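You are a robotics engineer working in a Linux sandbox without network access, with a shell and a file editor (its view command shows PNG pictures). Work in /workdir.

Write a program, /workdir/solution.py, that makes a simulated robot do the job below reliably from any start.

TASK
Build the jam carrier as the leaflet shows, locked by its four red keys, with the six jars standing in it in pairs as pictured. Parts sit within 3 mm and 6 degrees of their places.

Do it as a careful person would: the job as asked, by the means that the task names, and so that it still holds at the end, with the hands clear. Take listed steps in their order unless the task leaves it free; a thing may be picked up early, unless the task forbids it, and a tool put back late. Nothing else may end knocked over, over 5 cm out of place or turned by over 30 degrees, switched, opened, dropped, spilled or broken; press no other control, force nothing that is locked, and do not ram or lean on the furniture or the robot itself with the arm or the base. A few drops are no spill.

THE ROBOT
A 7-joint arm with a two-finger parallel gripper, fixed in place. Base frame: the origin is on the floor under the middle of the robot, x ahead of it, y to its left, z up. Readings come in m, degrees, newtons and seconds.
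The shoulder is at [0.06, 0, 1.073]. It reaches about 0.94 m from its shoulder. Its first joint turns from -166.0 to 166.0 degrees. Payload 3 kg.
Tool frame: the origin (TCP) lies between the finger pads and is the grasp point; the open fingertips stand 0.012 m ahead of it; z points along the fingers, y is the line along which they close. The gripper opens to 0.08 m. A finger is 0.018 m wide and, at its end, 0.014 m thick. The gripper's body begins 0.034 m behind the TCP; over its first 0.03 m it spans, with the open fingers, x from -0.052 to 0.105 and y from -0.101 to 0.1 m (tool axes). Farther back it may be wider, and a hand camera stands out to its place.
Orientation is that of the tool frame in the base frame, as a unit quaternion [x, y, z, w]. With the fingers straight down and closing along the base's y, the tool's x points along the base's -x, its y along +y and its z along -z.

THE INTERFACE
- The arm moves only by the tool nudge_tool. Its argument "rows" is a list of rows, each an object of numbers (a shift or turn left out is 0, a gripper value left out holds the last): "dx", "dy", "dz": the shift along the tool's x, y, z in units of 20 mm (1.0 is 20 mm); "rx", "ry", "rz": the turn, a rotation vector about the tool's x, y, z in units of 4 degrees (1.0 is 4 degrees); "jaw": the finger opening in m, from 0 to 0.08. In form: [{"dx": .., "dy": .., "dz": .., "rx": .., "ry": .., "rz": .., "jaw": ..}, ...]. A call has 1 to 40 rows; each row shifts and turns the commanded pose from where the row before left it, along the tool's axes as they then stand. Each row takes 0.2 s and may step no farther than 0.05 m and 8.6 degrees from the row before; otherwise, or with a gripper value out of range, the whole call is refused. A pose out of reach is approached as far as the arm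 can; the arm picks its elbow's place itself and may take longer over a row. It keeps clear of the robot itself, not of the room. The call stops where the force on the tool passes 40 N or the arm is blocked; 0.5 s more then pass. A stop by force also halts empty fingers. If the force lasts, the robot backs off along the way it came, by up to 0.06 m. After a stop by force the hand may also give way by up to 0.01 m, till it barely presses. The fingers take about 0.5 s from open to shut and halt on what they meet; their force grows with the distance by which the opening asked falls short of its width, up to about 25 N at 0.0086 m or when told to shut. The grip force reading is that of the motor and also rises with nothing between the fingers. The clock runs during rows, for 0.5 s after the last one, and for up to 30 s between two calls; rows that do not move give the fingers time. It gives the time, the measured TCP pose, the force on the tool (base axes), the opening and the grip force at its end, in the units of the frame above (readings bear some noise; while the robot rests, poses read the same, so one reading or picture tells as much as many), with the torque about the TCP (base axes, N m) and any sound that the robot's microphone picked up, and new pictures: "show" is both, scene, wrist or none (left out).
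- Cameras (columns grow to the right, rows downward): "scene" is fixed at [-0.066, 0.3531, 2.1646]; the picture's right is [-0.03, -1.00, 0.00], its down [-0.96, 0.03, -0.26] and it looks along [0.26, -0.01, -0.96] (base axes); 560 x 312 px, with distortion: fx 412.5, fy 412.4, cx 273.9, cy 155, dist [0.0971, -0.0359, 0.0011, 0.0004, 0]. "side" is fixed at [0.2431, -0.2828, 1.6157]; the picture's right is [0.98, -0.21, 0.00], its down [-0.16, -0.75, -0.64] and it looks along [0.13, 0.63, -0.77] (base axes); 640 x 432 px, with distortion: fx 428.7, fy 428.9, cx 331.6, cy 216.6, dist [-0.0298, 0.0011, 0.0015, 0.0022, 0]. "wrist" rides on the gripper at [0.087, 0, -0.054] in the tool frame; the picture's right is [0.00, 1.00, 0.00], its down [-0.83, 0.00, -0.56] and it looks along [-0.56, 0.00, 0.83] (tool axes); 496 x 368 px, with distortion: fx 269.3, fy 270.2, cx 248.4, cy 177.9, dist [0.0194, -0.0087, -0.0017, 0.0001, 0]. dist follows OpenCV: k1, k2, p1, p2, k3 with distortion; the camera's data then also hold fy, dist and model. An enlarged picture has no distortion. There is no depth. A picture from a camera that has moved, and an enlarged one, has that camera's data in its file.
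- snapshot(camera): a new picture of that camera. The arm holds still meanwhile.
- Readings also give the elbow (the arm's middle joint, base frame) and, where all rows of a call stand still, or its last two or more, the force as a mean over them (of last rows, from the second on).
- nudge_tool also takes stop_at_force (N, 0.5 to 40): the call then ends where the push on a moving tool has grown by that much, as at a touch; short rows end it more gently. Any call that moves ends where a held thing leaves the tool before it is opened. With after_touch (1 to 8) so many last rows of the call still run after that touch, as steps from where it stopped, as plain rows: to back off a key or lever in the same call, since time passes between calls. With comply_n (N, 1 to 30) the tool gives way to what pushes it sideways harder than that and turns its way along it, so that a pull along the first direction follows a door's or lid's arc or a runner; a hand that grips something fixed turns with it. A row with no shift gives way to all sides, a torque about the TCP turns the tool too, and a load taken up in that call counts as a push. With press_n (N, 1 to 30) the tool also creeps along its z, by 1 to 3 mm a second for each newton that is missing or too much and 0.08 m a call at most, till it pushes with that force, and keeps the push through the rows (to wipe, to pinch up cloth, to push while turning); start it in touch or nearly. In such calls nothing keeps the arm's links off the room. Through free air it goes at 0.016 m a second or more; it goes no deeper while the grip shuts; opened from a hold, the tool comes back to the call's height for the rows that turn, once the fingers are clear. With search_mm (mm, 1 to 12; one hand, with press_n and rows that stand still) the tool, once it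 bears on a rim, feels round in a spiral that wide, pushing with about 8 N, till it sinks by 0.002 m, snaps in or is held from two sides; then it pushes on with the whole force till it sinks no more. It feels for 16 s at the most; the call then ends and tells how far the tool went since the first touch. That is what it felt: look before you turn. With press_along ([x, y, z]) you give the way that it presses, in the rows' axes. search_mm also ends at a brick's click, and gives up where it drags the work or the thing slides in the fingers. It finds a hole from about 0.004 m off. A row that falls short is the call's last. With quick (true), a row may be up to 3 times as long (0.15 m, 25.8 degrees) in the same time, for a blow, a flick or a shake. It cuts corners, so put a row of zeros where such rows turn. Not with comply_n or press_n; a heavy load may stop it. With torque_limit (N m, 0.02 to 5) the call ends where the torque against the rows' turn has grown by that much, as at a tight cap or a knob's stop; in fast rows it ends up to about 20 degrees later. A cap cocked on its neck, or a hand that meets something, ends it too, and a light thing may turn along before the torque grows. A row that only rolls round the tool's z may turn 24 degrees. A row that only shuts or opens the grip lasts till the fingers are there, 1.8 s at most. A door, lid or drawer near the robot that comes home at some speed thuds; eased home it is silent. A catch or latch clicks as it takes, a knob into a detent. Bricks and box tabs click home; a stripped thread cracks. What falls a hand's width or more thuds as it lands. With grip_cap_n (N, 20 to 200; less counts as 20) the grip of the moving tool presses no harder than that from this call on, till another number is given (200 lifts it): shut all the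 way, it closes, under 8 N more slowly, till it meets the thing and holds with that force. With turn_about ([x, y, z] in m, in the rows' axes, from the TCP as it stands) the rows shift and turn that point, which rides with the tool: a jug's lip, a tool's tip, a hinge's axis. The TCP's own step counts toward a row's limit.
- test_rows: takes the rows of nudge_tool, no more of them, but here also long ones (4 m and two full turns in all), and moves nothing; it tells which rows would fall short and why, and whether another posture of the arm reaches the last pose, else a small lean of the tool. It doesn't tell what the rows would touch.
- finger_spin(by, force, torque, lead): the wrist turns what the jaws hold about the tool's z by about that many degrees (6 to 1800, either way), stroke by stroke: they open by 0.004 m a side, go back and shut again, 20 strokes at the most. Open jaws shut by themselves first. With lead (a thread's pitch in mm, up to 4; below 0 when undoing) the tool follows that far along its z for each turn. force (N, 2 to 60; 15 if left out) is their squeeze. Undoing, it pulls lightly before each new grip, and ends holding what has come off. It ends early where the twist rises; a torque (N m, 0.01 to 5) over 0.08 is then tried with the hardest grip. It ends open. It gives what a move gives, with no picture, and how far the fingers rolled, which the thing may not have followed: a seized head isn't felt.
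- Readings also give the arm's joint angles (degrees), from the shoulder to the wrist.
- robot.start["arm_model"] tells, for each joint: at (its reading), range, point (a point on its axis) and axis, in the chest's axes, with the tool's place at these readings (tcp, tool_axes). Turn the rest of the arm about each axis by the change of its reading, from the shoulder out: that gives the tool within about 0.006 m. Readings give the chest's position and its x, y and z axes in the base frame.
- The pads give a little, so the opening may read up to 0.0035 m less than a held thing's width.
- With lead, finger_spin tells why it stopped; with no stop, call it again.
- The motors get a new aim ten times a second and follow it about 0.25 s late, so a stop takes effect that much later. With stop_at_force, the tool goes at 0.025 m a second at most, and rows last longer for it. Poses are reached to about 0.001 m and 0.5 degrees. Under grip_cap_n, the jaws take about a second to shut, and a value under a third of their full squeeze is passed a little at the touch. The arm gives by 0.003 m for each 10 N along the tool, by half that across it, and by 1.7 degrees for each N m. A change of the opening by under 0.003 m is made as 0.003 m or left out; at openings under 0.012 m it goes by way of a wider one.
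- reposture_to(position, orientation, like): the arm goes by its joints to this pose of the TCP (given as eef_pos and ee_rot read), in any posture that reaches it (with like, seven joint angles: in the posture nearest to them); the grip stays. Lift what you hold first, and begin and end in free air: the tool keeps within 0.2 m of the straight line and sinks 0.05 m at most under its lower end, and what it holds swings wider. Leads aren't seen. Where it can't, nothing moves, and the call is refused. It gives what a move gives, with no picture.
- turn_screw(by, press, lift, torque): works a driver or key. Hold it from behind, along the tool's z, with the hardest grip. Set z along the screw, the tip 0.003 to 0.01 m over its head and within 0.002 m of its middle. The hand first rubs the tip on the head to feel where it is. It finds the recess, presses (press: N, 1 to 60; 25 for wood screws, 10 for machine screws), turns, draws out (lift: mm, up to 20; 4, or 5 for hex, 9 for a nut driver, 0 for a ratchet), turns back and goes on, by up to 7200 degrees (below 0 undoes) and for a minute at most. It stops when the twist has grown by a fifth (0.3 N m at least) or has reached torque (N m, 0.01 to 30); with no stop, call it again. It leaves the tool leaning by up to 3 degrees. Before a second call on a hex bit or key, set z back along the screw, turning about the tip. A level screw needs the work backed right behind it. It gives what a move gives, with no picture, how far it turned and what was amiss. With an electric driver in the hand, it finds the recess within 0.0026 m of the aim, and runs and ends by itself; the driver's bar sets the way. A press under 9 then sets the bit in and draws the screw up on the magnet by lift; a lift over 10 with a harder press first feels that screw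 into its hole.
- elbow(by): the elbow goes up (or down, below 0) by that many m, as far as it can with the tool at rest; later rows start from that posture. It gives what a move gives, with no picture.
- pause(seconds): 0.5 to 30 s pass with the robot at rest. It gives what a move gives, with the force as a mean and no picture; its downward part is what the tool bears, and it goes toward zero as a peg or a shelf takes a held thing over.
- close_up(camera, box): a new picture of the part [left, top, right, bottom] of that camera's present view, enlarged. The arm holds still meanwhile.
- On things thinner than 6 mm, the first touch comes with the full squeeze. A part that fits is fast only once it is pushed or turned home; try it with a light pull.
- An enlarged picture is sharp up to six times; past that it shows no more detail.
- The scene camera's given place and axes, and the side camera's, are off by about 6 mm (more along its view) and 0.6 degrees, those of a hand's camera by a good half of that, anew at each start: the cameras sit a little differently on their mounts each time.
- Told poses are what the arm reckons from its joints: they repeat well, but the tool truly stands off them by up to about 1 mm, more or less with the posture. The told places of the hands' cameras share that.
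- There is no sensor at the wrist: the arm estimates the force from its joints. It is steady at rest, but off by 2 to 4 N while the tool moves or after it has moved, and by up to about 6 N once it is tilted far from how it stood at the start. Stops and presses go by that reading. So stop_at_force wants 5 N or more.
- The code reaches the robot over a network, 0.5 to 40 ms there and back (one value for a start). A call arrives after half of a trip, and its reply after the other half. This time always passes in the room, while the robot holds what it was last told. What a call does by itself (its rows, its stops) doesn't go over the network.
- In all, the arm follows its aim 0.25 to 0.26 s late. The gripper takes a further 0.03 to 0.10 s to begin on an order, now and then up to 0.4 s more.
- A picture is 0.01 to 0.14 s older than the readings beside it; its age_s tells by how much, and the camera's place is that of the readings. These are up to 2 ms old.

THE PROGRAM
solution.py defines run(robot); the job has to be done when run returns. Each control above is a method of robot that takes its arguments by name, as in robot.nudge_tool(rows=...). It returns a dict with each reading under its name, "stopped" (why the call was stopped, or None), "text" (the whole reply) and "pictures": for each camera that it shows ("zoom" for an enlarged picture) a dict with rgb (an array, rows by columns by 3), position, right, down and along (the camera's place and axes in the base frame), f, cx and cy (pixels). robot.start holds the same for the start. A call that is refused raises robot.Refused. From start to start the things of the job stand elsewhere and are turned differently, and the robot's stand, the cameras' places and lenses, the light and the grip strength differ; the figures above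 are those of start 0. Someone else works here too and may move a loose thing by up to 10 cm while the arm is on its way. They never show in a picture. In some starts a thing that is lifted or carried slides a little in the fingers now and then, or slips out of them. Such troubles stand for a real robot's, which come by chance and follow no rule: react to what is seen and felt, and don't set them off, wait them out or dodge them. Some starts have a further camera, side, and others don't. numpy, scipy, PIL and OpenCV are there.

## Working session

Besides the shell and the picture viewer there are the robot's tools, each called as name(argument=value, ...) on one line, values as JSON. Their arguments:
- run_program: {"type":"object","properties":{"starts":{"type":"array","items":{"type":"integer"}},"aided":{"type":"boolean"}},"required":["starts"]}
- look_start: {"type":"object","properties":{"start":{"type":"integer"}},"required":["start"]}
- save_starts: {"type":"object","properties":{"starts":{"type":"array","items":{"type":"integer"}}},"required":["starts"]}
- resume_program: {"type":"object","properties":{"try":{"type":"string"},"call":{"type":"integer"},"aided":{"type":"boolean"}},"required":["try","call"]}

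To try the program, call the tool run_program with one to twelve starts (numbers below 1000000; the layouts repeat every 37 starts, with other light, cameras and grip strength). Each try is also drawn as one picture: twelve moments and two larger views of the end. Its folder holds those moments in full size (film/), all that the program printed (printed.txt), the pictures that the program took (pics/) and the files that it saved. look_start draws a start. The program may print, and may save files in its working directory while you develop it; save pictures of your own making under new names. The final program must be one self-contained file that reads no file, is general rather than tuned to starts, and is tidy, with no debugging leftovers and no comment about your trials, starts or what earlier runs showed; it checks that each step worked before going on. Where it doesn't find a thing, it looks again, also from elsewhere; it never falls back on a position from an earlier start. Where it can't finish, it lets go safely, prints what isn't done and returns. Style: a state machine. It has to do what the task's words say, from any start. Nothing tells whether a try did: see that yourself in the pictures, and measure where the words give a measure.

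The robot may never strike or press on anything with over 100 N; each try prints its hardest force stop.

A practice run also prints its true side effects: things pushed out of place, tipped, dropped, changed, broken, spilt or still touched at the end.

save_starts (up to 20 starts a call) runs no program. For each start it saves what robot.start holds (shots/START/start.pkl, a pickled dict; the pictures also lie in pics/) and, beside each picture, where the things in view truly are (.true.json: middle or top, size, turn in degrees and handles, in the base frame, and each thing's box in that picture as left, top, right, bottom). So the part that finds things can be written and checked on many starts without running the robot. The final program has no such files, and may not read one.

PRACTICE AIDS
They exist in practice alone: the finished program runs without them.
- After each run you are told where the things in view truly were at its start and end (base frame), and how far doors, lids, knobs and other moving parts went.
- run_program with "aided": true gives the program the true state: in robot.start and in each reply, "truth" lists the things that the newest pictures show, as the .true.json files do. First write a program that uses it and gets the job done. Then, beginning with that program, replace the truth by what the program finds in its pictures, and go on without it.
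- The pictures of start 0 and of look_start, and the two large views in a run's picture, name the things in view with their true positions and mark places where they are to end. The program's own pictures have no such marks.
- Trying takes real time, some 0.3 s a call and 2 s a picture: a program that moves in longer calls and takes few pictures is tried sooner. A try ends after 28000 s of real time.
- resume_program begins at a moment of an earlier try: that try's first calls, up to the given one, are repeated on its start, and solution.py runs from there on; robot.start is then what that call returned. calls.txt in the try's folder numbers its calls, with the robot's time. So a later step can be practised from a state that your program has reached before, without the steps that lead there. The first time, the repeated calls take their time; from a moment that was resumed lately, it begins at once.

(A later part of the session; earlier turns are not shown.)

```bash
cd /workdir && cat src/c_arm.py src/d_world.py
```

```text
# ---------------------------------------------------------------- the arm

DOWN = pose(np.diag([-1.0, 1.0, -1.0]))
CAMERA = shift(86.7, 0, -53.8) @ spin(Y, -34.2) @ spin(Z, 90)


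class Trouble(Exception):
    """A step has not gone as it should; `lost` is a thing that has to be found again."""

    def __init__(self, message, lost=None):
        super().__init__(message)
        self.lost = lost


class Kinematics:
    def __init__(self, start):
        model = start['arm_model']
        chest = pose(np.array(start['chest axes']).T, np.array(start['chest position']) * 1000)
        self.at, self.range = np.array(model['at']), np.array(model['range'])
        self.points = apply(chest, np.array(model['point']) * 1000)
        self.axes = unit(np.array(model['axis']) @ chest[:3, :3].T)
        self.tool = chest @ pose(Rotation.from_matrix(np.array(model['tool_axes']).T).as_matrix(), np.array(model['tcp']) * 1000)
        self.shoulder = self.points[0]

    def forward(self, q):
        """For rows of joint angles: the tool's poses, and the points and axes of the joints."""
        turns = Rotation.from_rotvec((np.radians(q - self.at)[..., None] * self.axes).reshape(-1, 3))
        links = np.tile(np.eye(4), (len(q), 7, 1, 1))
        links[..., :3, :3] = turns.as_matrix().reshape(len(q), 7, 3, 3)
        links[..., :3, 3] = self.points - (links[..., :3, :3] @ self.points[..., None])[..., 0]
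        for k in range(1, 7):
            links[:, k] = links[:, k - 1] @ links[:, k]
        points = (links[..., :3, :3] @ self.points[..., None])[..., 0] + links[..., :3, 3]
        return links[:, 6] @ self.tool, points, (links[..., :3, :3] @ self.axes[..., None])[..., 0]

    def solve(self, poses):
        """Joint angles for some tool poses, and the degrees each has to spare (below 0: out of reach).

        The elbow stays up unless a joint comes near its limit.
        """
        poses = np.array(poses)
        q, spare = self.settle(poses, self._guess(poses, 0.0))
        for swivel in (30.0, -30.0, 55.0, -55.0):
            tight = np.flatnonzero((spare < 12) & (q[:, 3] > 42))
            if len(tight):
                other, more = self.settle(poses[tight], self._guess(poses[tight], swivel))
                more -= abs(swivel) / 20
                better = more > spare[tight]
                q[tight[better]], spare[tight[better]] = other[better], more[better]
        return q, spare

    def _guess(self, poses, swivel):
        wrist = poses[:, :3, 3] - 200 * poses[:, :3, 2] - self.shoulder
        q = np.tile([0.0, 15, swivel, 110, 0, 55, 0], (len(poses), 1))
        q[:, 0] = heading(wrist.T) - swivel
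        twist = self.forward(q)[0][:, :3, :3].transpose(0, 2, 1) @ poses[:, :3, :3]
        roll = np.degrees(np.arctan2(twist[:, 1, 0] - twist[:, 0, 1], twist[:, 0, 0] + twist[:, 1, 1]))
        q[:, 6] = roll * np.sign(self.axes[6] @ self.tool[:3, 2])
        return q

    def settle(self, poses, q):
        """Like solve, but from given joint angles and keeping the elbow's swivel."""
        poses, q = np.array(poses), np.array(q, float)
        swivel, middle = q[:, 2].copy(), self.range[6].mean()
        for _ in range(24):
            tool, points, axes = self.forward(q)
            turn = Rotation.from_matrix(poses[:, :3, :3] @ tool[:, :3, :3].transpose(0, 2, 1)).as_rotvec()
            error = np.c_[(poses - tool)[:, :3, 3] / 300, turn, np.radians(swivel - q[:, 2])]
            J = np.concatenate([np.cross(axes, tool[:, None, :3, 3] - points) / 300, axes,
                                np.broadcast_to(np.eye(7)[2][:, None], (len(q), 7, 1))], 2)
            step = np.degrees(np.linalg.solve(J @ J.transpose(0, 2, 1) + 1e-3 * np.eye(7), J @ error[..., None])[..., 0])
            q += step * np.minimum(1, 25 / np.abs(step).max(1, keepdims=True).clip(1e-9))
            q[:, 3] = q[:, 3].clip(28, 179)
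        q[:, 4], q[:, 6] = wrap(q[:, 4]), middle + wrap(q[:, 6] - middle)
        spare = np.minimum(q - self.range[:, 0], self.range[:, 1] - q).min(1)
        spare = np.minimum(spare, q[:, 3] - 30)
        return q, np.where(np.abs(error[:, :6]).max(1) < 0.003, spare, -99.0)


@functools.lru_cache
def hand_blocks(gap):
    """The hand as boxes: their frames in the tool's frame, and their half sizes."""
    def block(x0, x1, y0, y1, z0, z1):
        return shift((x0 + x1) / 2, (y0 + y1) / 2, (z0 + z1) / 2), np.array([x1 - x0, y1 - y0, z1 - z0]) / 2

    blocks = [block(-21, 21, -102, 102, -50, -34), block(-30, 30, -102, 102, -102, -50),
              block(-52, -28, -19, 19, -87, -45), block(-45, 45, -45, 45, -240, -102), block(-35, 35, -95, 0, -175, -110),
              block(-12, 12, 0, 102, -118, -102), (CAMERA @ shift(0, 0, -6), np.array([14.0, 14.0, 16.0])),
              (shift(56, 0, -79) @ spin(Y, -22), np.array([38.0, 8.0, 8.0]))]
    for turn in (spin(Z, 0), spin(Z, 180)):
        for x, y0, y1, z0, z1 in ((9, 0, 14, -7, 12), (10.5, 6, 21, -16, -7), (10.5, 11, 27, -34, -16)):
            frame, half = block(-x, x, gap / 2 + y0, gap / 2 + y1, z0, z1)
            blocks.append((turn @ frame, half))
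    return np.array([frame for frame, _ in blocks]), np.array([half for _, half in blocks])


def box_distance(points, half):
    d = np.abs(points) - half
    return np.linalg.norm(d.clip(0), axis=-1) + d.max(-1).clip(None, 0)


class Obstacles:
    """The table and the things on it, to be kept clear of."""
    FAR = 30.0

    def __init__(self, bodies, table):
        self.table = table
        points = np.vstack([np.empty((0, 3))] + [apply(T, shape.cloud) for shape, T in bodies])
        self.points = points[points[:, 2] > table + 4].astype(np.float32)

    def clearance(self, tool, gap, load=None):
        """How near the hand, and a load given as shape and pose in the hand, comes to anything."""
        frames, halves = hand_blocks(round(gap))
        if load is not None:
            shape, within = load
            frames = np.vstack([frames, [within @ shift(*shape.middle)]])
            halves = np.vstack([halves, (shape.high - shape.low) / 2])
        frames = tool @ frames
        extents = (np.abs(frames[:, :3, :3]) @ halves[..., None])[..., 0]
        lows, highs = frames[:, :3, 3] - extents, frames[:, :3, 3] + extents
        least = min(self.FAR, lows[:, 2].min() - self.table)
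        points = self._within(self.points, lows.min(0) - least, highs.max(0) + least) if least > 0 else []
        for frame, half, low, high in zip(frames, halves, lows, highs) if len(points) else ():
            near = self._within(points, low - max(least, 0), high + max(least, 0))
            if len(near):
                least = min(least, box_distance(apply(inv(frame), near), half).min())
        return least

    def arm_clearance(self, joints):
        """How near the wrist and the forearm come to anything."""
        balls = np.linspace(joints[5], joints[3], 6)[:4]
        near = self._within(self.points, balls.min(0) - 100, balls.max(0) + 100)
        least = np.linalg.norm(near[::3, None] - balls, axis=2).min() if len(near) else np.inf
        return min(least, balls[:, 2].min() - self.table) - 70

    @staticmethod
    def _within(points, low, high):
        for k in (2, 0, 1):
            points = points[(points[:, k] > low[k]) & (points[:, k] < high[k])]
        return points


class Arm:
    """Moves the tool through poses and takes pictures."""

    def __init__(self, robot):
        self.robot = robot
        self.kinematics = Kinematics(robot.start)
        self.mount, self.grey = CAMERA, (0.0, 0.0)
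        self._read(robot.start)
        self.aim, self.drift, self.jaw = self.tool, 0.5, self.gap

    def _read(self, reply):
        self.tool = pose(Rotation.from_quat(reply['ee_rot']).as_matrix(), np.array(reply['eef_pos']) * 1000)
        self.joints, self.gap = np.array(reply['joint angles']), reply['finger_gap'] * 1000
        self.force, self.stopped = np.array(reply['wrist_force']), reply['stopped']
        return reply

    def _row(self, step):
        row = dict(zip(('dx', 'dy', 'dz', 'rx', 'ry', 'rz'), (six_of(step) / (20, 20, 20, 4, 4, 4)).tolist()))
        return dict(row, jaw=float(np.clip(self.jaw, 0, 80)) / 1000)

    def move(self, *poses, speed=200.0, feel=None, free=True):
        """Goes straight from pose to pose; tells whether it got to the end.

        With `feel` it stops at a push of so many newtons. `free` says that nothing should bear on the tool.
        """
        path = [self.aim]
        for goal in poses:
            start = path[-1]
            distance, angle = apart(start, goal)
            count = int(max(distance / speed, angle / min(38.0, 0.5 * speed + 3)) * 5) + 1
            path += [between(start, goal, (k + 1) / count) for k in range(count)]
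        options = {} if feel is None else dict(stop_at_force=float(feel))
        for first in range(0, len(path) - 1, 40):
            part = path[first:first + 41]
            self._read(self.robot.nudge_tool(rows=[self._row(inv(a) @ b) for a, b in zip(part, part[1:])], **options))
            self.aim = part[-1]
            distance, angle = apart(self.aim, self.tool)
            if self.stopped or distance > 12 or angle > 5:
                self.aim, self.drift = self.tool, 0.5
                return False
        if free and poses:
            trust = 1.0 if apart(self.aim, self.tool)[0] > 2.5 else self.drift ** 2 / (self.drift ** 2 + 0.3 ** 2)
            self.aim = between(self.aim, self.tool, trust)
            self.drift = 0.3 if trust == 1.0 else max(self.drift * np.sqrt(1 - trust), 0.13)
        return True

    def follow(self, ascent, sweep, descent):
        """Goes along a route. Its middle part is given by joint angles, which are kept to where the posture matters."""
        across = list(self.kinematics.forward(sweep[1:])[0])
        change = np.abs(sweep[-1] - sweep[0])
        if change[2] < 25 and np.abs(sweep[:, 4]).max() < 75:
            return self.move(*ascent, *across[-1::-2][::-1], *descent)
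        stops = np.linspace(0, len(across), int(np.max(change / (35, 35, 40, 50, 80, 70, 130))) + 2).round().astype(int)
        if not self.move(*ascent):
            return False
        done = 0
        for stop in stops[1:]:
            if self._repose(across[stop - 1], sweep[stop]):
                done = stop
            if self.stopped:
                return False
        return self.move(*across[done:], *descent)

    def _repose(self, T, joints):
        """Goes to a pose by the joints; tells whether the robot has taken that order."""
        try:
            self._read(self.robot.reposture_to(position=(T[:3, 3] / 1000).tolist(), like=joints.tolist(),
                                               orientation=Rotation.from_matrix(T[:3, :3]).as_quat().tolist()))
        except self.robot.Refused:
            return False
        self.aim, self.drift = self.tool, 0.5
        return True

    def open(self, gap):
        self.jaw = gap
        self._read(self.robot.nudge_tool(rows=[self._row(np.eye(4))]))

    def picture(self, points=None, most=5.0):
        """A picture from the hand camera, enlarged as far as it still shows these points."""
        whole = self.robot.start['pictures']['wrist']
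        size = np.array(whole['rgb'].shape[1::-1])
        data = None
        if points is not None:
            seen = apply(inv(self.tool @ self.mount), points)
            pixels = np.clip(seen[:, :2] / seen[:, 2:].clip(1) * whole['f'] + (whole['cx'], whole['cy']), 0, size)
            share = max(np.max((np.ptp(pixels, axis=0) + 16) / size), 1 / most)
            if share < 0.8:
                corner = np.clip((pixels.min(0) + pixels.max(0) - share * size) / 2, 0, size - share * size)
                window = np.r_[corner, corner + share * size].tolist()
                data = self.robot.close_up(camera='wrist', box=window)['pictures']['zoom']
        if data is None:
            data = self.robot.snapshot(camera='wrist')['pictures']['wrist']
        return Picture(data, self.tool, self.mount, fingers(self.tool, self.gap), self.grey)


# ---------------------------------------------------------------- the things

UPRIGHT = np.eye(4)
BOTH_WAYS = (UPRIGHT, spin(Z, 180))


def grasp(x, z, lean=0.0, back=0.0):
    """The tool's pose on a part, closing along the part's y. A positive lean lifts the camera."""
    return shift(x, 0, z) @ DOWN @ spin(Y, lean) @ shift(0, 0, -back)


def resting(shape, turn):
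    """The pose of a shape that lies on the table, turned so."""
    return shifted(turn, -apply(turn, shape.corners)[:, 2].min() * Z)


# A grasp with its cost and the width of what it grips; the planner adds the part's turn and the goal that suit it.
Hold = collections.namedtuple('Hold', 'cost pose width turn goal', defaults=(0, 0))
JAW_ROOM = 14


class Kind:
    """A sort of thing: how it looks, the grasps that build it in and the hand's span round it.

    `rests` are the ways it can be put down, the handiest first; `regrips` are further grasps to turn it from one to another.
    `double` is a turn after which it looks nearly the same.
    """

    def __init__(self, name, shape, colour, count=1, grasps=(), regrips=(), rests=(), period=180, sight=None, span=(0, 0),
                 double=None):
        self.name, self.shape, self.colour, self.count, self.sight = name, shape, colour, count, sight or shape
        self.grasps, self.regrips, self.period, self.double = list(grasps), list(regrips), period, double
        self.rests = [UPRIGHT] + [resting(shape, turn) for turn in rests]
        self.reach = np.array([(x, y, 0) for x in (-1, 0, 1) for y in (-1, 0, 1)]) * np.r_[span, 0]
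        self.turns = [spin(Z, a) for a in range(0, 360, max(period, 10))]


ON_EDGE, ON_FACE, ON_HEAD = spin(Y, 90), spin(X, 90), spin(X, 180)
KEY_GRASPS = [Hold(cost, grasp(x, z, lean), 16) for cost, x, z, lean in (
    (0, -5, 35, 0), (0.3, -6, 35, -20), (0.5, -8, 38, -41), (0.5, -10, 38, -38), (1, -10.5, 38, -42), (1, 0, 41, 0),
    (1, 3, 35, 25), (1.5, 8, 37, 45), (1, -10, 33, -60), (1, -8, 30, -75), (1.5, -7, 30, -90), (2, 10, 33, 60), (2, 7, 30, 90))]
KEY_REGRIPS = [Hold(hold.cost + 1, spin(Z, 90) @ hold.pose, 16) for hold in KEY_GRASPS + [
    Hold(cost, grasp(x, z, lean), 16) for cost, x, z, lean in ((2, -9.5, 8, -118), (3, 9.5, 7, 143), (2, 0, 8, 180))]]
JAR_GRASPS = [Hold(abs(lean) / 15, grasp(0, 72, lean, abs(lean) / 20), 45) for lean in (0, 8, 15, -15, 22, 30, -30, 45, -45)]
JAR_REGRIPS = [Hold(2 + abs(abs(lean) - 50) / 20, grasp(0, z, lean, 5), 52)
               for z, lean in ((47, 45), (47, -45), (45, 60), (45, -60), (45, 75), (25, 135), (25, -135))]
END_GRASPS = [Hold(abs(lean) / 8, grasp(0, 152, lean), 10) for lean in (0, 10, -10, 20, -20, 30, -30, 45, -45, 60, -60)]
END_REGRIPS = [Hold(8 + lean / 20 + back / 4, spin(Z, 90) @ grasp(0, 146, sense * lean, back), width) for sense in (1, -1)
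               for lean, back, width in ((20, 0, 62), (35, 0, 62), (50, 0, 62), (50, 14, 54), (70, 10.5, 57))]
BAR_GRASPS = [Hold(abs(lean + 18) / 10, grasp(-20, 15, lean, abs(lean) / 10), 20) for lean in (-18, -10, 0, 15, 30)]
ROLLED = shift(0, 0, 8) @ inv(ON_FACE) @ shift(0, 0, -8)
BAR_REGRIPS = [Hold(3 + abs(lean) / 10, ROLLED @ grasp(x, 16, lean, abs(lean) / 10), 16) for x in (0, 30) for lean in (0, 20, -20, 40)]


def plate(name, shape, colour, count, grasps):
    """A kind of thin plate. One that lies flat is taken by its edges, stood on end in the rack and then taken by its faces."""
    _, half, height = shape.high
    faces = [Hold(3, grasp(x, height - 5, lean), 2 * half) for x in (0, 15, -15) for lean in (45, -45, 30, -30)]
    edges = [Hold(4 + abs(lean) / 30, shift(0, 0, height / 2) @ inv(ON_FACE) @ grasp(10, up - half, lean), height)
             for lean, up in ((0, 13), (10, 14.4), (-10, 14.4), (25, 15.7), (-25, 15.7), (40, 16), (-40, 16))]
    return Kind(name, shape, colour, count, [Hold(cost, hold, 2 * half) for cost, hold in grasps], faces + edges, [ON_EDGE, ON_FACE])


CARRIER_FLOOR = Kind('floor', FLOOR, 'wood', 1, [Hold(0, grasp(x, 20) @ turn, 48) for x in (-111, 111) for turn in BOTH_WAYS])
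CARRIER_END = Kind('end', END, 'wood', 2, END_GRASPS, END_REGRIPS, [ON_FACE])
CARRIER_SIDE = plate('side', SIDE, 'green', 2, [(abs(x + 33) / 20 + abs(lean) / 8, grasp(x, 38, lean))
                                                for x in (-33, -10, 15) for lean in (0, 15, -15)])
LONG_DIVIDER = plate('long divider', LONG, 'wood', 1, [(abs(x - 22) / 4, grasp(x, 35)) for x in (20, 22, 24)])
SHORT_DIVIDER = plate('short divider', SHORT, 'wood', 2, [(0, grasp(x, 39, lean)) for x in (35, 38, 41) for lean in (38, 42, 46, 50)])
HANDLE_BAR = Kind('bar', BAR, 'wood', 1, BAR_GRASPS, BAR_REGRIPS, [ON_FACE], span=(55, 105), double=ROLLED)
HANDLE_BAR.turns += [turn @ resting(BAR, ON_HEAD) for turn in BOTH_WAYS]
RED_KEY = Kind('key', KEY, 'red', 4, KEY_GRASPS, KEY_REGRIPS, [ON_EDGE, ON_FACE, ON_HEAD], span=(50, 50), double=spin(Z, 90))
JARS = [Kind(name + ' jar', JAR, colour, 2, JAR_GRASPS, JAR_REGRIPS, [ON_EDGE, ON_HEAD], period=1, sight=LID)
        for name, colour in (('damson', 'purple'), ('quince', 'yellow'), ('tomato', 'red'))]
RACK_OF_ENDS = Kind('rack of the ends', END_RACK, 'brown')
RACK_OF_SIDES = Kind('rack of the sides', SIDE_RACK, 'brown')
KEY_BLOCK = Kind('key block', BLOCK, 'wood')
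STANDING_LEAFLET = Kind('leaflet', LEAFLET, 'paper', period=360)
KINDS = [CARRIER_FLOOR, RACK_OF_SIDES, RACK_OF_ENDS, *JARS, KEY_BLOCK, HANDLE_BAR, STANDING_LEAFLET, RED_KEY]
RACKED = {RACK_OF_ENDS: [(CARRIER_END, 0, -25), (CARRIER_END, 0, 25)],
          RACK_OF_SIDES: [(CARRIER_SIDE, 0, 20), (CARRIER_SIDE, 0, 60), (LONG_DIVIDER, 0, -20),
                          (SHORT_DIVIDER, -71, -60), (SHORT_DIVIDER, 71, -60)]}
SLOTS = {CARRIER_SIDE: (20, 60), LONG_DIVIDER: (-20, -60), SHORT_DIVIDER: (-20, -60)}


class Thing:
    """`seat` is the pose in the carrier, once the thing is built in."""

    def __init__(self, kind, T):
        self.kind, self.shape, self.pose, self.seat = kind, kind.shape, T, None

    @property
    def middle(self):
        return apply(self.pose, self.shape.middle)

    @property
    def corners(self):
        return apply(self.pose, self.shape.corners)

    @property
    def stance(self):
        """The number of the rest that the thing is in; one more than there are if it is tilted."""
        likeness = [max(self.pose[2, :3] @ (rest @ turn)[2, :3] for turn in self.kind.turns) for rest in self.kind.rests]
        return int(np.argmax(likeness + [0.98]))

    @property
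    def sight(self):
        """The part of the shape by which the thing is best seen."""
        return self.kind.sight if self.pose[2, 2] > 0.9 else self.shape

    @property
    def level_frame(self):
        """A frame at the thing's middle with z up and x along the thing."""
        along = self.pose[:3, 0] if abs(self.pose[2, 0]) < 0.7 else self.pose[:3, 2]
        return shift(*self.middle) @ spin(Z, heading(along))


class World:
    """What is known of the things on the table."""

    def __init__(self, table):
        self.table, self.things = table, []
        self.floor = self.outline = None

    def of(self, kind):
        return [t for t in self.things if t.kind is kind]

    def built(self):
        return [t for t in self.things if t.seat is not None]

    def bodies(self, *but):
        return [(t.shape, t.pose) for t in self.things if t not in but]

    def known(self, *but):
        return [(t.shape, t.pose, t.kind.colour) for t in self.things if t not in but]

    def obstacles(self, *but):
        return Obstacles(self.bodies(*but), self.table)

    def add(self, kind, T):
        thing = Thing(kind, T)
        self.things.append(thing)
        self.things += [Thing(part, T @ shift(x, y, 8)) for part, x, y in RACKED.get(kind, ())]
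        if kind is CARRIER_FLOOR:
            self.floor, thing.seat = thing, UPRIGHT
        return thing

    @property
    def bar(self):
        return self.of(HANDLE_BAR)[0]

    def note(self, thing, T):
        """Takes note of a thing's pose. The bar counts as built in wherever it hangs in an end."""
        if thing is self.floor:
            self.place_carrier(T)
        thing.pose = T
        if thing.kind is HANDLE_BAR:
            seat = inv(self.floor.pose) @ T
            thing.seat = seat if (np.abs(apply(seat, BAR.middle) - (0, 0, 136)) < (110, 8, 8)).all() else None

    def place_carrier(self, T):
        for thing in self.built():
            thing.pose = T @ thing.seat

    def inside(self, points, beyond=0.0):
        """How far each point is within the outline of the things as first found, widened on the sides away from the robot."""
        normals, offsets = self.outline[:, :2], self.outline[:, 2]
        return -(points[..., :2] @ normals.T + offsets - beyond * (offsets < 0)).max(-1)


def calibrate(pictures, floor):
    """The hand camera's true mount and the floor's pose: roughly from the floor's edges, then with the finger pads' too."""
    still = copy.copy(pictures[0])
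    still.rgb, still.maps, still.tool, still.in_front = np.median([p.rgb for p in pictures], 0), {}, UPRIGHT, []
    slack, best = np.array([4, 4, 7, 0.4, 0.4, 0.4, 20, 20, 20, 0.01, 0.01, 10]), np.zeros(12)

    def placed(picture, x):
        picture.camera = picture.tool @ CAMERA @ motion(x[:6])
        return UPRIGHT if picture is still else floor @ motion(x[6:])

    def misses(x):
        return np.concatenate([x / slack] + [weight * (edges.predicted(placed(edges.picture, x)) - found)
                                             for edges, found, weight in sightings])

    for used, loose in ((pictures, 5), (pictures + [still], 2)):
        sightings = []
        for picture in used:
            shape, spacing, weight = (PADS, 2.0, 3) if picture is still else (FLOOR, 4.0, 1)
            fit = Fit(shape, placed(picture, best), [picture], (loose, loose, 5, 0.3, 0.3, loose / 5))
            if fit.support > 0.4 and fit.seen > 20:
                edges = Edges(picture, shape, fit.pose, spacing=spacing).read()
                found, merit = edges.match(np.zeros(edges.count), 0.5)
                sightings.append((edges, found, np.sqrt(merit * weight)))
        for _ in range(4):
            miss, J = slopes(lambda d: misses(best + d), 12)
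            best = best - np.linalg.lstsq(J, miss, rcond=None)[0]
    if len(sightings) < 5 or sightings[-1][0].picture is not still or misses(best).std() > 0.7:
        raise Trouble('the pictures of the floor do not agree')
    return CAMERA @ motion(best[:6]), floor @ motion(best[6:])


def table_grey(pictures):
    """The colour cast of the camera, from the grey table that fills most of its view."""
    chroma = np.vstack([p.chroma()[::4, ::4].reshape(-1, 2) + p.grey for p in pictures])
    grey = np.zeros(2)
    for reach in (0.2, 0.1, 0.06):
        grey = np.median(chroma[np.linalg.norm(chroma - grey, axis=1) < reach], 0)
    return tuple(grey)


def recognise(kind, pictures, known, middle, radius, fallen=False):
    """The likeliest pose of a thing of that kind on a patch of the table, or None."""
    def search(shape, colour, where=middle, reach=radius, least=0.45):
        rests = kind.rests if fallen or kind is RED_KEY else kind.rests[:1]
        patch, fits = Search(pictures, colour, known, where, reach), []
        for most, tumbled in [(2, False), (4, False), (8, False)] + [(4, True)] * fallen:
            if not any(fit.merit > least + 0.15 + 0.2 * tumbled for fit in fits):
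                for fit in patch.best(shape, rests, kind.period if len(rests) == 1 else 360, most, tumbled):
                    fit.merit -= 0.06 * tumbled
                    fits += [fit] * bool(fit.support > least / 2)
        best = max(fits, key=lambda fit: fit.merit, default=None)
        return best.pose if best and best.merit > least else None

    if kind is RACK_OF_ENDS:
        return search(RACKED_ENDS, 'wood')
    if kind is RACK_OF_SIDES:
        plate = search(RACK_PLATE, 'brown', least=0.1)
        sides = None if plate is None else search(RACKED_SIDES, 'green', plate[:3, 3], 120, 0.3)
        return None if sides is None else min(sides, sides @ shift(0, 80) @ spin(Z, 180), key=lambda T: apart(T, plate)[0])
    return search(kind.shape, kind.colour, least=0.2 if kind in JARS else 0.45)
```

```bash
cd /workdir && cat src/e_plan.py
```

```text
# ---------------------------------------------------------------- planning

HOVER = 100.0
TABLE_MARGIN = 90.0
MOVABLE = {RED_KEY: 2.0, HANDLE_BAR: 4.0, **{jar: 2.0 for jar in JARS}}
# The room that building needs, in the carrier's frame: half length, half width and the height that may stand there.
ROOM = ((160, 90, 0), (255, 25, 0), (195, 115, 48), (130, 175, 85))
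LATE_ROOM = ((140, 90, 0), (130, 175, 85))
FLOOR_ROOM = ((131, 28, 0), (94, 72, 0))
CARRIER_ROOM = ((125, 84, 0),)
BAR_SHOVES = dict(push_bar=Hold(0, grasp(71, 17), 20), centre_bar=Hold(0, grasp(0, 17), 20))
KEY_TOOL, DIVIDER_TOOL = grasp(-116.5, 46, -41), spin(Z, 90) @ grasp(35, 71, 48)


class Step:
    """A part to be built in. Each goal is a seat in the carrier and the pose at which the part is lowered.

    `askew` are ways to hold it off that pose while it is brought there; `within` is how near its seat it must be seen.
    """

    def __init__(self, kind, method, seats, away=0.0, proud=0.0, turns=None, room=LATE_ROOM, askew=(UPRIGHT,), within=3.0):
        self.kind, self.method, self.room, self.askew, self.within = kind, method, room, askew, within
        self.goals = [(end @ seat @ turn, end @ shift(-away, 0, proud) @ seat @ turn)
                      for end, seat in seats for turn in turns or kind.turns]


THREAD_BAR, PUSH_BAR, CENTRE_BAR = [
    Step(HANDLE_BAR, method, [(end, shift(x, 0, 128)) for end in BOTH_WAYS], away, turns=[UPRIGHT])
    for method, x, away in (('thread_bar', -95, 148), ('push_bar', 0, 0), ('centre_bar', 0, 0))]


def leaflet_steps():
    """The steps in the leaflet's order, but for those of the bar, which come before the last two keys."""
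    def pair(kind, method, seat, **options):
        return [Step(kind, method, [(end, seat)], **options) for end in BOTH_WAYS]

    return (pair(CARRIER_END, 'slide_on', shift(-95) @ spin(Z, 90), away=47, room=ROOM)
            + pair(RED_KEY, 'drop_key', shift(-108.5, 0, 4), proud=4, turns=[UPRIGHT], room=ROOM, askew=[shift(-6)], within=6)
            + pair(CARRIER_SIDE, 'hang_side', shift(0, 64, 24))
            + [Step(LONG_DIVIDER, 'set_divider', [(UPRIGHT, shift(0, 0, 18))], askew=[spin(Z, 14), spin(Z, -14)])]
            + pair(SHORT_DIVIDER, 'cross_divider', shift(30.4, 0, 24) @ spin(Z, 90), proud=8)
            + [Step(JARS[k], 'stand_jar', [(UPRIGHT, shift(61 * (k - 1), y, 24))], within=5) for k in (1, 0, 2) for y in (-32, 32)]
            + pair(RED_KEY, 'pin_bar', shift(-108.5, 0, 124), proud=3, turns=[UPRIGHT], within=6))


class Move:
    """A thing, the hold on it and where it is lowered: in the carrier for a step, else on the table."""

    def __init__(self, thing, hold, entry, method, step=None, seat=None):
        self.thing, self.turn, self.hold, self.width = thing, thing.kind.turns[hold.turn], hold.pose, hold.width
        self.entry, self.method, self.step, self.seat = entry, method, step, seat


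def intrusion(points, T, room):
    """How deep each point reaches into the room of a carrier standing at T."""
    x, y, z = np.moveaxis(np.abs(apply(inv(T), points)), -1, 0)
    return np.max([np.where(z >= height, np.minimum(length - x, width - y), -99) for length, width, height in room], 0)


class Planner:
    def __init__(self, world, kinematics):
        self.world, self.kinematics = world, kinematics
        self.lean_strains = {}
        self.site, self.room, self.lane, self.stuck = None, ROOM, [], []

    def costs(self, tools, gaps, obstacles, rises=(0, 15, 40, 70, HOVER), least=0.8):
        """For each pose of the tool, what it costs to come down to it; infinite where it can't."""
        q, spare = self.kinematics.solve(tools)
        above, spare_above = self.kinematics.solve([shifted(T, rises[-1] * Z) for T in tools])
        spare = np.where(np.abs(above - q)[:, 4:].max(1) < 50, np.minimum(spare, spare_above), -1)
        joints, gaps = self.kinematics.forward(q)[1], np.broadcast_to(gaps, len(tools))
        costs = np.full(len(tools), np.inf)
        for k in np.flatnonzero(spare > 2):
            room = obstacles.arm_clearance(joints[k])
            for rise in rises:
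                if room > least:
                    room = min(room, obstacles.clearance(shifted(tools[k], rise * Z), gaps[k]))
            if room > least:
                costs[k] = max(8 - room, 0) ** 2 / 8 + max(14 - spare[k], 0) ** 2 / 40 + max(abs(q[k, 4]) - 70, 0) / 40
        return costs

    def narrow(self, holds, poses, room, obstacles, choice):
        """The holds that work on a part at one of the poses, the cheapest first; that pose's number is noted as `choice`."""
        if not holds:
            return []
        costs = self.costs([T @ hold.pose for hold in holds for T in poses], [hold.width + room for hold in holds for _ in poses],
                           obstacles).reshape(len(holds), -1)
        return sorted((hold._replace(cost=hold.cost + cost.min(), **{choice: cost.argmin()})
                       for hold, cost in zip(holds, costs) if cost.min() < np.inf), key=lambda hold: hold.cost)

    def picks(self, holds, kind, T, obstacles):
        return self.narrow(holds, [T @ turn for turn in kind.turns], JAW_ROOM, obstacles, 'turn')

    def next_move(self, step, may_drag):
        """What to do next toward a step: clear the site, drag the floor there, regrip the part or build it in."""
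        world = self.world
        self.site, hold = self.best_site() if may_drag else (world.floor.pose, None)
        path = [] if hold is None else self.drag_path(self.site)
        self.lane = [apply(T, FLOOR.cloud[::5]) for T in path]
        for thing in self.movable():
            points = apply(thing.pose, thing.shape.cloud)
            in_lane = any(intrusion(points, T, FLOOR_ROOM).max() > 0 for T in path[1:])
            hemmed = may_drag and intrusion(apply(thing.pose, thing.kind.reach), self.site, CARRIER_ROOM).max() > 0
            in_way = in_lane or intrusion(points, self.site, step.room[:1]).max() > 8
            if in_way or hemmed or intrusion(points, self.site, step.room).max() > (0 if may_drag else 8):
                for self.room in [step.room] + [step.room[:1]] * bool(in_way):
                    move = self.aside(thing) or self.make_room(thing)
                    if move:
                        return move
                if in_way and may_drag and thing not in self.stuck:
                    self.stuck.append(thing)
                    return self.next_move(step, may_drag)
                if in_way:
                    self.room = FLOOR_ROOM
                    return self.aside(thing) if in_lane else None
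        self.room = step.room
        if hold is not None:
            return Move(world.floor, hold, self.site, 'drag')
        if step.method in BAR_SHOVES:
            return self.shove(step)
        loose = [t for t in world.of(step.kind) if t.seat is None]
        fallen = [t for t in loose if t.stance]
        return (self.build(step, fallen) if 0 < len(fallen) < len(loose) else None) or self.build(step, loose)

    def movable(self):
        return [t for t in self.world.things if t.kind in MOVABLE and t.seat is None]

    def shove(self, step):
        """A move that takes the bar as it hangs in the carrier, to slide it along."""
        bar, hold, options = self.world.bar, BAR_SHOVES[step.method], []
        for seat, entry in step.goals:
            turn = np.argmin([apart(bar.seat @ turn, seat)[1] for turn in bar.kind.turns])
            if step is CENTRE_BAR or (inv(seat) @ bar.seat)[0, 3] < 0:
                cost = self.costs([bar.pose @ bar.kind.turns[turn] @ hold.pose], hold.width + JAW_ROOM, self.world.obstacles())
                options.append((cost[0], Move(bar, hold._replace(turn=turn), entry, step.method, step, seat)))
        return min(options, key=lambda option: option[0])[1]

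    def build(self, step, loose):
        """A move that builds one of these things in, or else brings one nearer to that."""
        world, kind = self.world, step.kind
        arrivals = self.narrow(kind.grasps, [world.floor.pose @ entry for _, entry in step.goals], 4, world.obstacles(*loose), 'goal')
        options = [(hold.cost + np.linalg.norm(thing.middle - self.kinematics.shoulder) / 100, thing, hold)
                   for thing in loose for hold in self.picks(arrivals, kind, thing.pose, world.obstacles())[:1]]
        if options:
            _, thing, hold = min(options, key=lambda option: option[0])
            seat, entry = step.goals[hold.goal]
            return Move(thing, hold, entry, step.method, step, seat)
        loose.sort(key=lambda t: t.stance)
        for attempt, thing in itertools.product((self.aside, self.make_room), loose if arrivals else ()):
            move = attempt(thing, arrivals)
            if move:
                return move
        return None

    def grid(self, pitch):
        """Places on the table within easy reach."""
        span = np.arange(-760, 761, pitch)
        places = np.array([(x, y, 0) for x in span for y in span if 330 < np.hypot(x, y) < 750], float)
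        places += np.r_[self.kinematics.shoulder[:2], self.world.table]
        return places[self.world.inside(places, TABLE_MARGIN) > 0]

    def spots(self, thing, rest, avoid):
        """Poses on free parts of the table, outside the room of the site, the roomiest first."""
        world = self.world
        others = np.vstack([apply(T, shape.cloud[::3]) for shape, T in world.bodies(thing)] + self.lane + list(avoid))
        tree = cKDTree(others[:, :2])
        places = self.grid(25)
        places = places[tree.query(places[:, :2])[0] > 25]
        centred = shift(*-apply(rest, thing.shape.middle)[:2]) @ rest
        outline = apply(centred, thing.shape.cloud[::9])
        ranked = []
        for yaw in range(0, 1 if thing.kind in JARS and rest is UPRIGHT else 360, 30):
            points = apply(spin(Z, yaw), outline) + places[:, None]
            room = tree.query(points[..., :2])[0].min(1)
            reach = apply(spin(Z, yaw) @ centred, thing.kind.reach) + places[:, None]
            depth = np.maximum(intrusion(points, self.site, self.room).max(1), intrusion(reach, self.site, CARRIER_ROOM).max(1))
            free = (room > 14) & (depth < -8) & (world.inside(points, TABLE_MARGIN).min(1) > -10)
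            cost = 0.05 * np.linalg.norm(places - thing.middle, axis=1) - np.minimum(room, 90)
            ranked += [(cost[k], shift(*places[k]) @ spin(Z, yaw) @ centred) for k in np.flatnonzero(free)]
        return [T for _, T in sorted(ranked, key=lambda spot: spot[0])][:150]

    def slots(self, thing, rest):
        """Free poses in the slots of the rack."""
        rack = self.world.of(RACK_OF_SIDES)[0]
        centred = shift(*-apply(rest, thing.shape.middle)[:2]) @ rest
        leeway = 132 - apply(centred, thing.shape.corners)[:, 0].max()
        tree = cKDTree(self.world.obstacles(thing, rack).points)
        poses = [rack.pose @ shift(share * leeway, y, 8) @ turn @ centred
                 for share in (0, 0.5, -0.5, 0.9, -0.9) for y in SLOTS[thing.kind] for turn in BOTH_WAYS]
        return [T for T in poses if tree.query(apply(T, thing.shape.cloud))[0].min() > 10]

    def aside(self, thing, onward=None, avoid=(), ignoring=()):
        """A move that takes a thing from where it is and parks it."""
        picks = self.picks(thing.kind.grasps + thing.kind.regrips, thing.kind, thing.pose, self.world.obstacles(*ignoring))
        return self.park(thing, picks, onward, avoid, ignoring)

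    def park(self, thing, holds, onward=None, avoid=(), ignoring=()):
        """A move that puts a thing down in the handiest rest that one of the holds allows.

        With `onward`, it goes where one of those holds can take it or, if it is not yet upright, where it can be turned further.
        """
        def suiting(rests, choice):
            return [hold for hold in choice if any(bare.clearance(rest @ turn @ hold.pose, hold.width + 10) > 1.5
                                                   for rest in rests for turn in BOTH_WAYS)]

        kind = thing.kind
        obstacles, bare = self.world.obstacles(thing, *ignoring), Obstacles([], -8 * (kind in SLOTS))
        for number, rest in enumerate(kind.rests[:thing.stance + 1]):
            slotted, fitting = kind in SLOTS and number < 2, suiting([rest], holds)
            following = suiting(kind.rests[:number], suiting([rest], kind.regrips)) if number else (onward or [])[:8]
            for spot in (self.slots(thing, rest) if slotted else self.spots(thing, rest, avoid)) if fitting else ():
                if onward and following and not self.picks(following, kind, spot, obstacles):
                    continue
                for hold in self.narrow(fitting[:8], [spot @ T for T in kind.turns], 10, obstacles, 'goal')[:1]:
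                    return Move(thing, hold, spot @ kind.turns[hold.goal], 'slot_in' if slotted else 'set_down')
        return None

    def make_room(self, thing, onward=None):
        """A move that takes away something that keeps the hand from this thing."""
        near = sorted((t for t in self.movable() if t is not thing),
                      key=lambda t: np.linalg.norm(apply(t.pose, t.shape.cloud) - thing.middle, axis=1).min())[:4]
        ring = np.array([thing.middle + r * level(a) for r in (50, 100) for a in range(0, 360, 20)])
        for group in [g for size in (1, 2, 3) for g in itertools.combinations(near, size)]:
            for blocker in group if self.aside(thing, onward, ignoring=group) else ():
                move = self.aside(blocker, avoid=[ring])
                if move:
                    return move
        return None

    def best_site(self):
        """Where to build: the floor's pose there, and the grasp that drags it there if it has to move."""
        world, floor = self.world, self.world.floor
        things = [t for t in world.things if t is not floor and t.kind is not CARRIER_END]
        clouds = [np.vstack([apply(t.pose, t.shape.rim[::14, :3]), t.corners]) for t in things]
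        points, first = np.vstack(clouds), np.cumsum([0] + [len(c) for c in clouds[:-1]])
        reaches = np.vstack([apply(t.pose, t.kind.reach) for t in things])
        prices = np.array([MOVABLE.get(t.kind, 1000.0) + 100 * (t in self.stuck) for t in things])
        feet = np.array([(x, y, 0) for x in (-150, 150) for y in (-80, 80)])

        def price(depths):
            return np.where(depths > 0, prices, 0.3 * np.clip(1 + depths / 15, 0, 1)).sum()

        def depths_in(T):
            return np.maximum(np.maximum.reduceat(intrusion(points, T, ROOM), first),
                              intrusion(reaches, T, CARRIER_ROOM).reshape(len(things), -1).max(1))

        sites = [floor.pose] + [shift(*place) @ spin(Z, heading(floor.pose[:3, 0]) + turn)
                                for place in self.grid(20) if np.linalg.norm(place - floor.pose[:3, 3]) < 280
                                for turn in range(-130, 131, 10)]
        sites = [T for T in sites if T is floor.pose or world.inside(apply(T, feet)).min() > -15]
        costs = np.array([price(depths_in(T)) + (0 if T is floor.pose else 1.5 + np.dot(apart(T, floor.pose), (0.005, 0.012)))
                          for T in sites])
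        fixed = world.obstacles(floor, *[t for t in world.things if t.kind in MOVABLE or t.kind is CARRIER_END])
        best = (np.inf, floor.pose, None)
        for k in np.argsort(costs):
            T = sites[k]
            if costs[k] >= min(best[0], 500):
                break
            cost = costs[k] + self.lean_strain(T)
            cost += self.strain(T, fixed) if cost < best[0] else 0
            if cost >= best[0]:
                continue
            if T is floor.pose:
                best = (cost, T, None)
                continue
            path = self.drag_path(T)
            swept = np.max([intrusion(points, step, FLOOR_ROOM) for step in path[1:]], 0)
            depths = np.maximum(depths_in(T), np.maximum.reduceat(swept, first))
            cost += price(depths) - price(depths_in(T))
            obstacles = world.obstacles(floor, *[t for t, depth in zip(things, depths) if depth > 0])
            for hold in CARRIER_FLOOR.grasps if cost < best[0] else ():
                tools = [step @ hold.pose for step in path]
                if np.ptp(self.kinematics.solve(tools)[0][:, 6]) < 180:
                    strain = self.costs(tools, hold.width + JAW_ROOM, obstacles, rises=(0, 40, HOVER), least=4).max()
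                    best = min(best, (cost + strain / 4, T, hold), key=lambda site: site[0])
        return best[1:]

    def drag_path(self, site):
        """The floor's poses from where it lies to a site."""
        start = self.world.floor.pose
        way, turn = site[:3, 3] - start[:3, 3], wrap(heading(site[:3, 0]) - heading(start[:3, 0]))
        return [shifted(start, share * way) @ spin(Z, share * turn) for share in np.linspace(0, 1, 9)]

    def lean_strain(self, site):
        """What it costs the arm to lean in to the keys and dividers; it only depends on the site's reach and turn."""
        outward = (site[:3, 3] - self.kinematics.shoulder) * (1, 1, 0)
        reach, turn = 15 * round(np.linalg.norm(outward) / 15), 5 * round(wrap(heading(site[:3, 0]) - heading(outward), 180) / 5)
        if (reach, turn) not in self.lean_strains:
            T = shift(self.kinematics.shoulder[0] + reach, self.kinematics.shoulder[1], self.world.table) @ spin(Z, turn)
            tools = [T @ end @ tool for tool in (KEY_TOOL, DIVIDER_TOOL) for end in BOTH_WAYS]
            costs = self.costs(tools, 20, Obstacles([], self.world.table - 10), (0, HOVER))
            flips = 0.02 * np.abs(self.kinematics.solve(tools)[0][:, 2])
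            self.lean_strains[reach, turn] = (costs + flips)[:2].sum() + (costs + flips)[2:].min()
        return self.lean_strains[reach, turn]

    def strain(self, site, obstacles):
        """What the poses cost that leave the arm the least choice."""
        keys = [site @ end @ KEY_TOOL for end in BOTH_WAYS]
        sides = [site @ end @ shift(0, 64, 24) @ turn @ grasp(-33, 38) for end in BOTH_WAYS for turn in BOTH_WAYS]
        ends = [site @ end @ shift(-142, 0, 0) @ spin(Z, a) @ grasp(0, 152) for end in BOTH_WAYS for a in (90, -90)]
        bars = [site @ end @ shift(x, 0, 128) @ grasp(-20, 15) for end in BOTH_WAYS for x in (-245, 90)]
        costs = self.costs(keys + sides + ends + bars, 20, obstacles)
        for k in (10, 12):
            if obstacles.clearance(bars[k - 10], 20, (BAR, inv(grasp(-20, 15)))) < 15:
                costs[k] = np.inf
        return 0.2 * costs[:2].sum() + costs[2:10].reshape(4, 2).min(1).sum() + costs[10:].reshape(2, 2).max(1).min()

    def view(self, target, distance, azimuths, elevations, thing=None):
        """The first of these views on a place that the arm can take, unless a later one shows much more of the thing."""
        tools = [shift(*target) @ spin(Z, azimuth) @ DOWN @ spin(Y, elevation - 55.8) @ shift(*-apply(CAMERA, distance * Z))
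                 for azimuth in azimuths for elevation in elevations]
        costs = self.costs(tools, 80, self.world.obstacles(), rises=(0,), least=15)
        tools = [tool for tool, cost in zip(tools, costs) if cost < 1 and self.near_enough(apply(tool, (0, 0, -120)))]
        if thing is None or not tools:
            return tools[0] if tools else None
        points = apply(thing.pose, thing.shape.skin[::3])
        hidden = np.array([hidden_by(self.world.bodies(thing), points, (tool @ CAMERA)[:3, 3]).mean() for tool in tools])
        return tools[np.argmax(hidden < hidden.min() + 0.15)]

    def near_enough(self, point):
        """Whether a point is near enough to the robot or to the things for no wall to be feared there."""
        return self.world.outline is None or np.linalg.norm((point - self.kinematics.shoulder)[:2]) < 520 \
            or self.world.inside(point, 170) > 0

    def route(self, start, joints, goal, gap, obstacles, load=None):
        """A way from start to goal that is clear of everything and as low as may be, or None.

        It has poses that lead up, joint angles that lead across, and poses that lead down.
        """
        def room(T):
            return obstacles.clearance(T, gap, load)

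        kinematics = self.kinematics
        arrival = kinematics.solve([goal])[0][0]
        for rise in (None, 0, 40, 90, 150, 220, 300) if obstacles.clearance(goal, gap) > 0 else ():
            height = max(start[2, 3], goal[2, 3]) + (rise or 0)
            (up, first), (over, last) = [self.lifted(T, q, T[2, 3] if rise is None else height)
                                         for T, q in ((start, joints), (goal, arrival))]
            ascent, sweep, descent = self.line(start, up), self.sweep(first, last), self.line(over, goal)
            across, arms = kinematics.forward(sweep[1:])[:2]
            sag = 50 * Z * (abs(last[4] - first[4]) > 90)
            if all(room(T) > min(room(end) - 1.5, 20) for end, leg in ((start, ascent), (goal, descent)) for T in leg) \
                    and all(room(shifted(T, -sag)) > 22 and obstacles.arm_clearance(arm) > 5 for T, arm in zip(across, arms)):
                return ascent[-1::-2][::-1], sweep, descent[-1::-2][::-1]
        return None

    def lifted(self, T, joints, height):
        """The pose raised to a height and drawn in as far as the arm's reach asks, with its joint angles."""
        inward = unit((self.kinematics.shoulder - T[:3, 3]) * (1, 1, 0))
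        tools = [shifted(T, (height - T[2, 3]) * Z + drawn * inward) for drawn in range(0, 300, 20)]
        q, spare = self.kinematics.settle(tools, [joints] * len(tools))
        best = np.argmax(spare > min(spare.max(), 0) - 4)
        return tools[best], q[best]

    @staticmethod
    def line(start, goal):
        count = int(np.ceil(apart(start, goal)[0] / 19 - 0.001))
        return [between(start, goal, (k + 1) / count) for k in range(count)]

    def sweep(self, first, last):
        """Even steps of the joints, each a small one for the tool."""
        dense = self.kinematics.forward(np.linspace(first, last, 60))[0]
        steps = np.array([apart(a, b) for a, b in zip(dense, dense[1:])])
        return np.linspace(first, last, int(np.max(steps / (19, 3.7)) * len(steps)) + 2)
```

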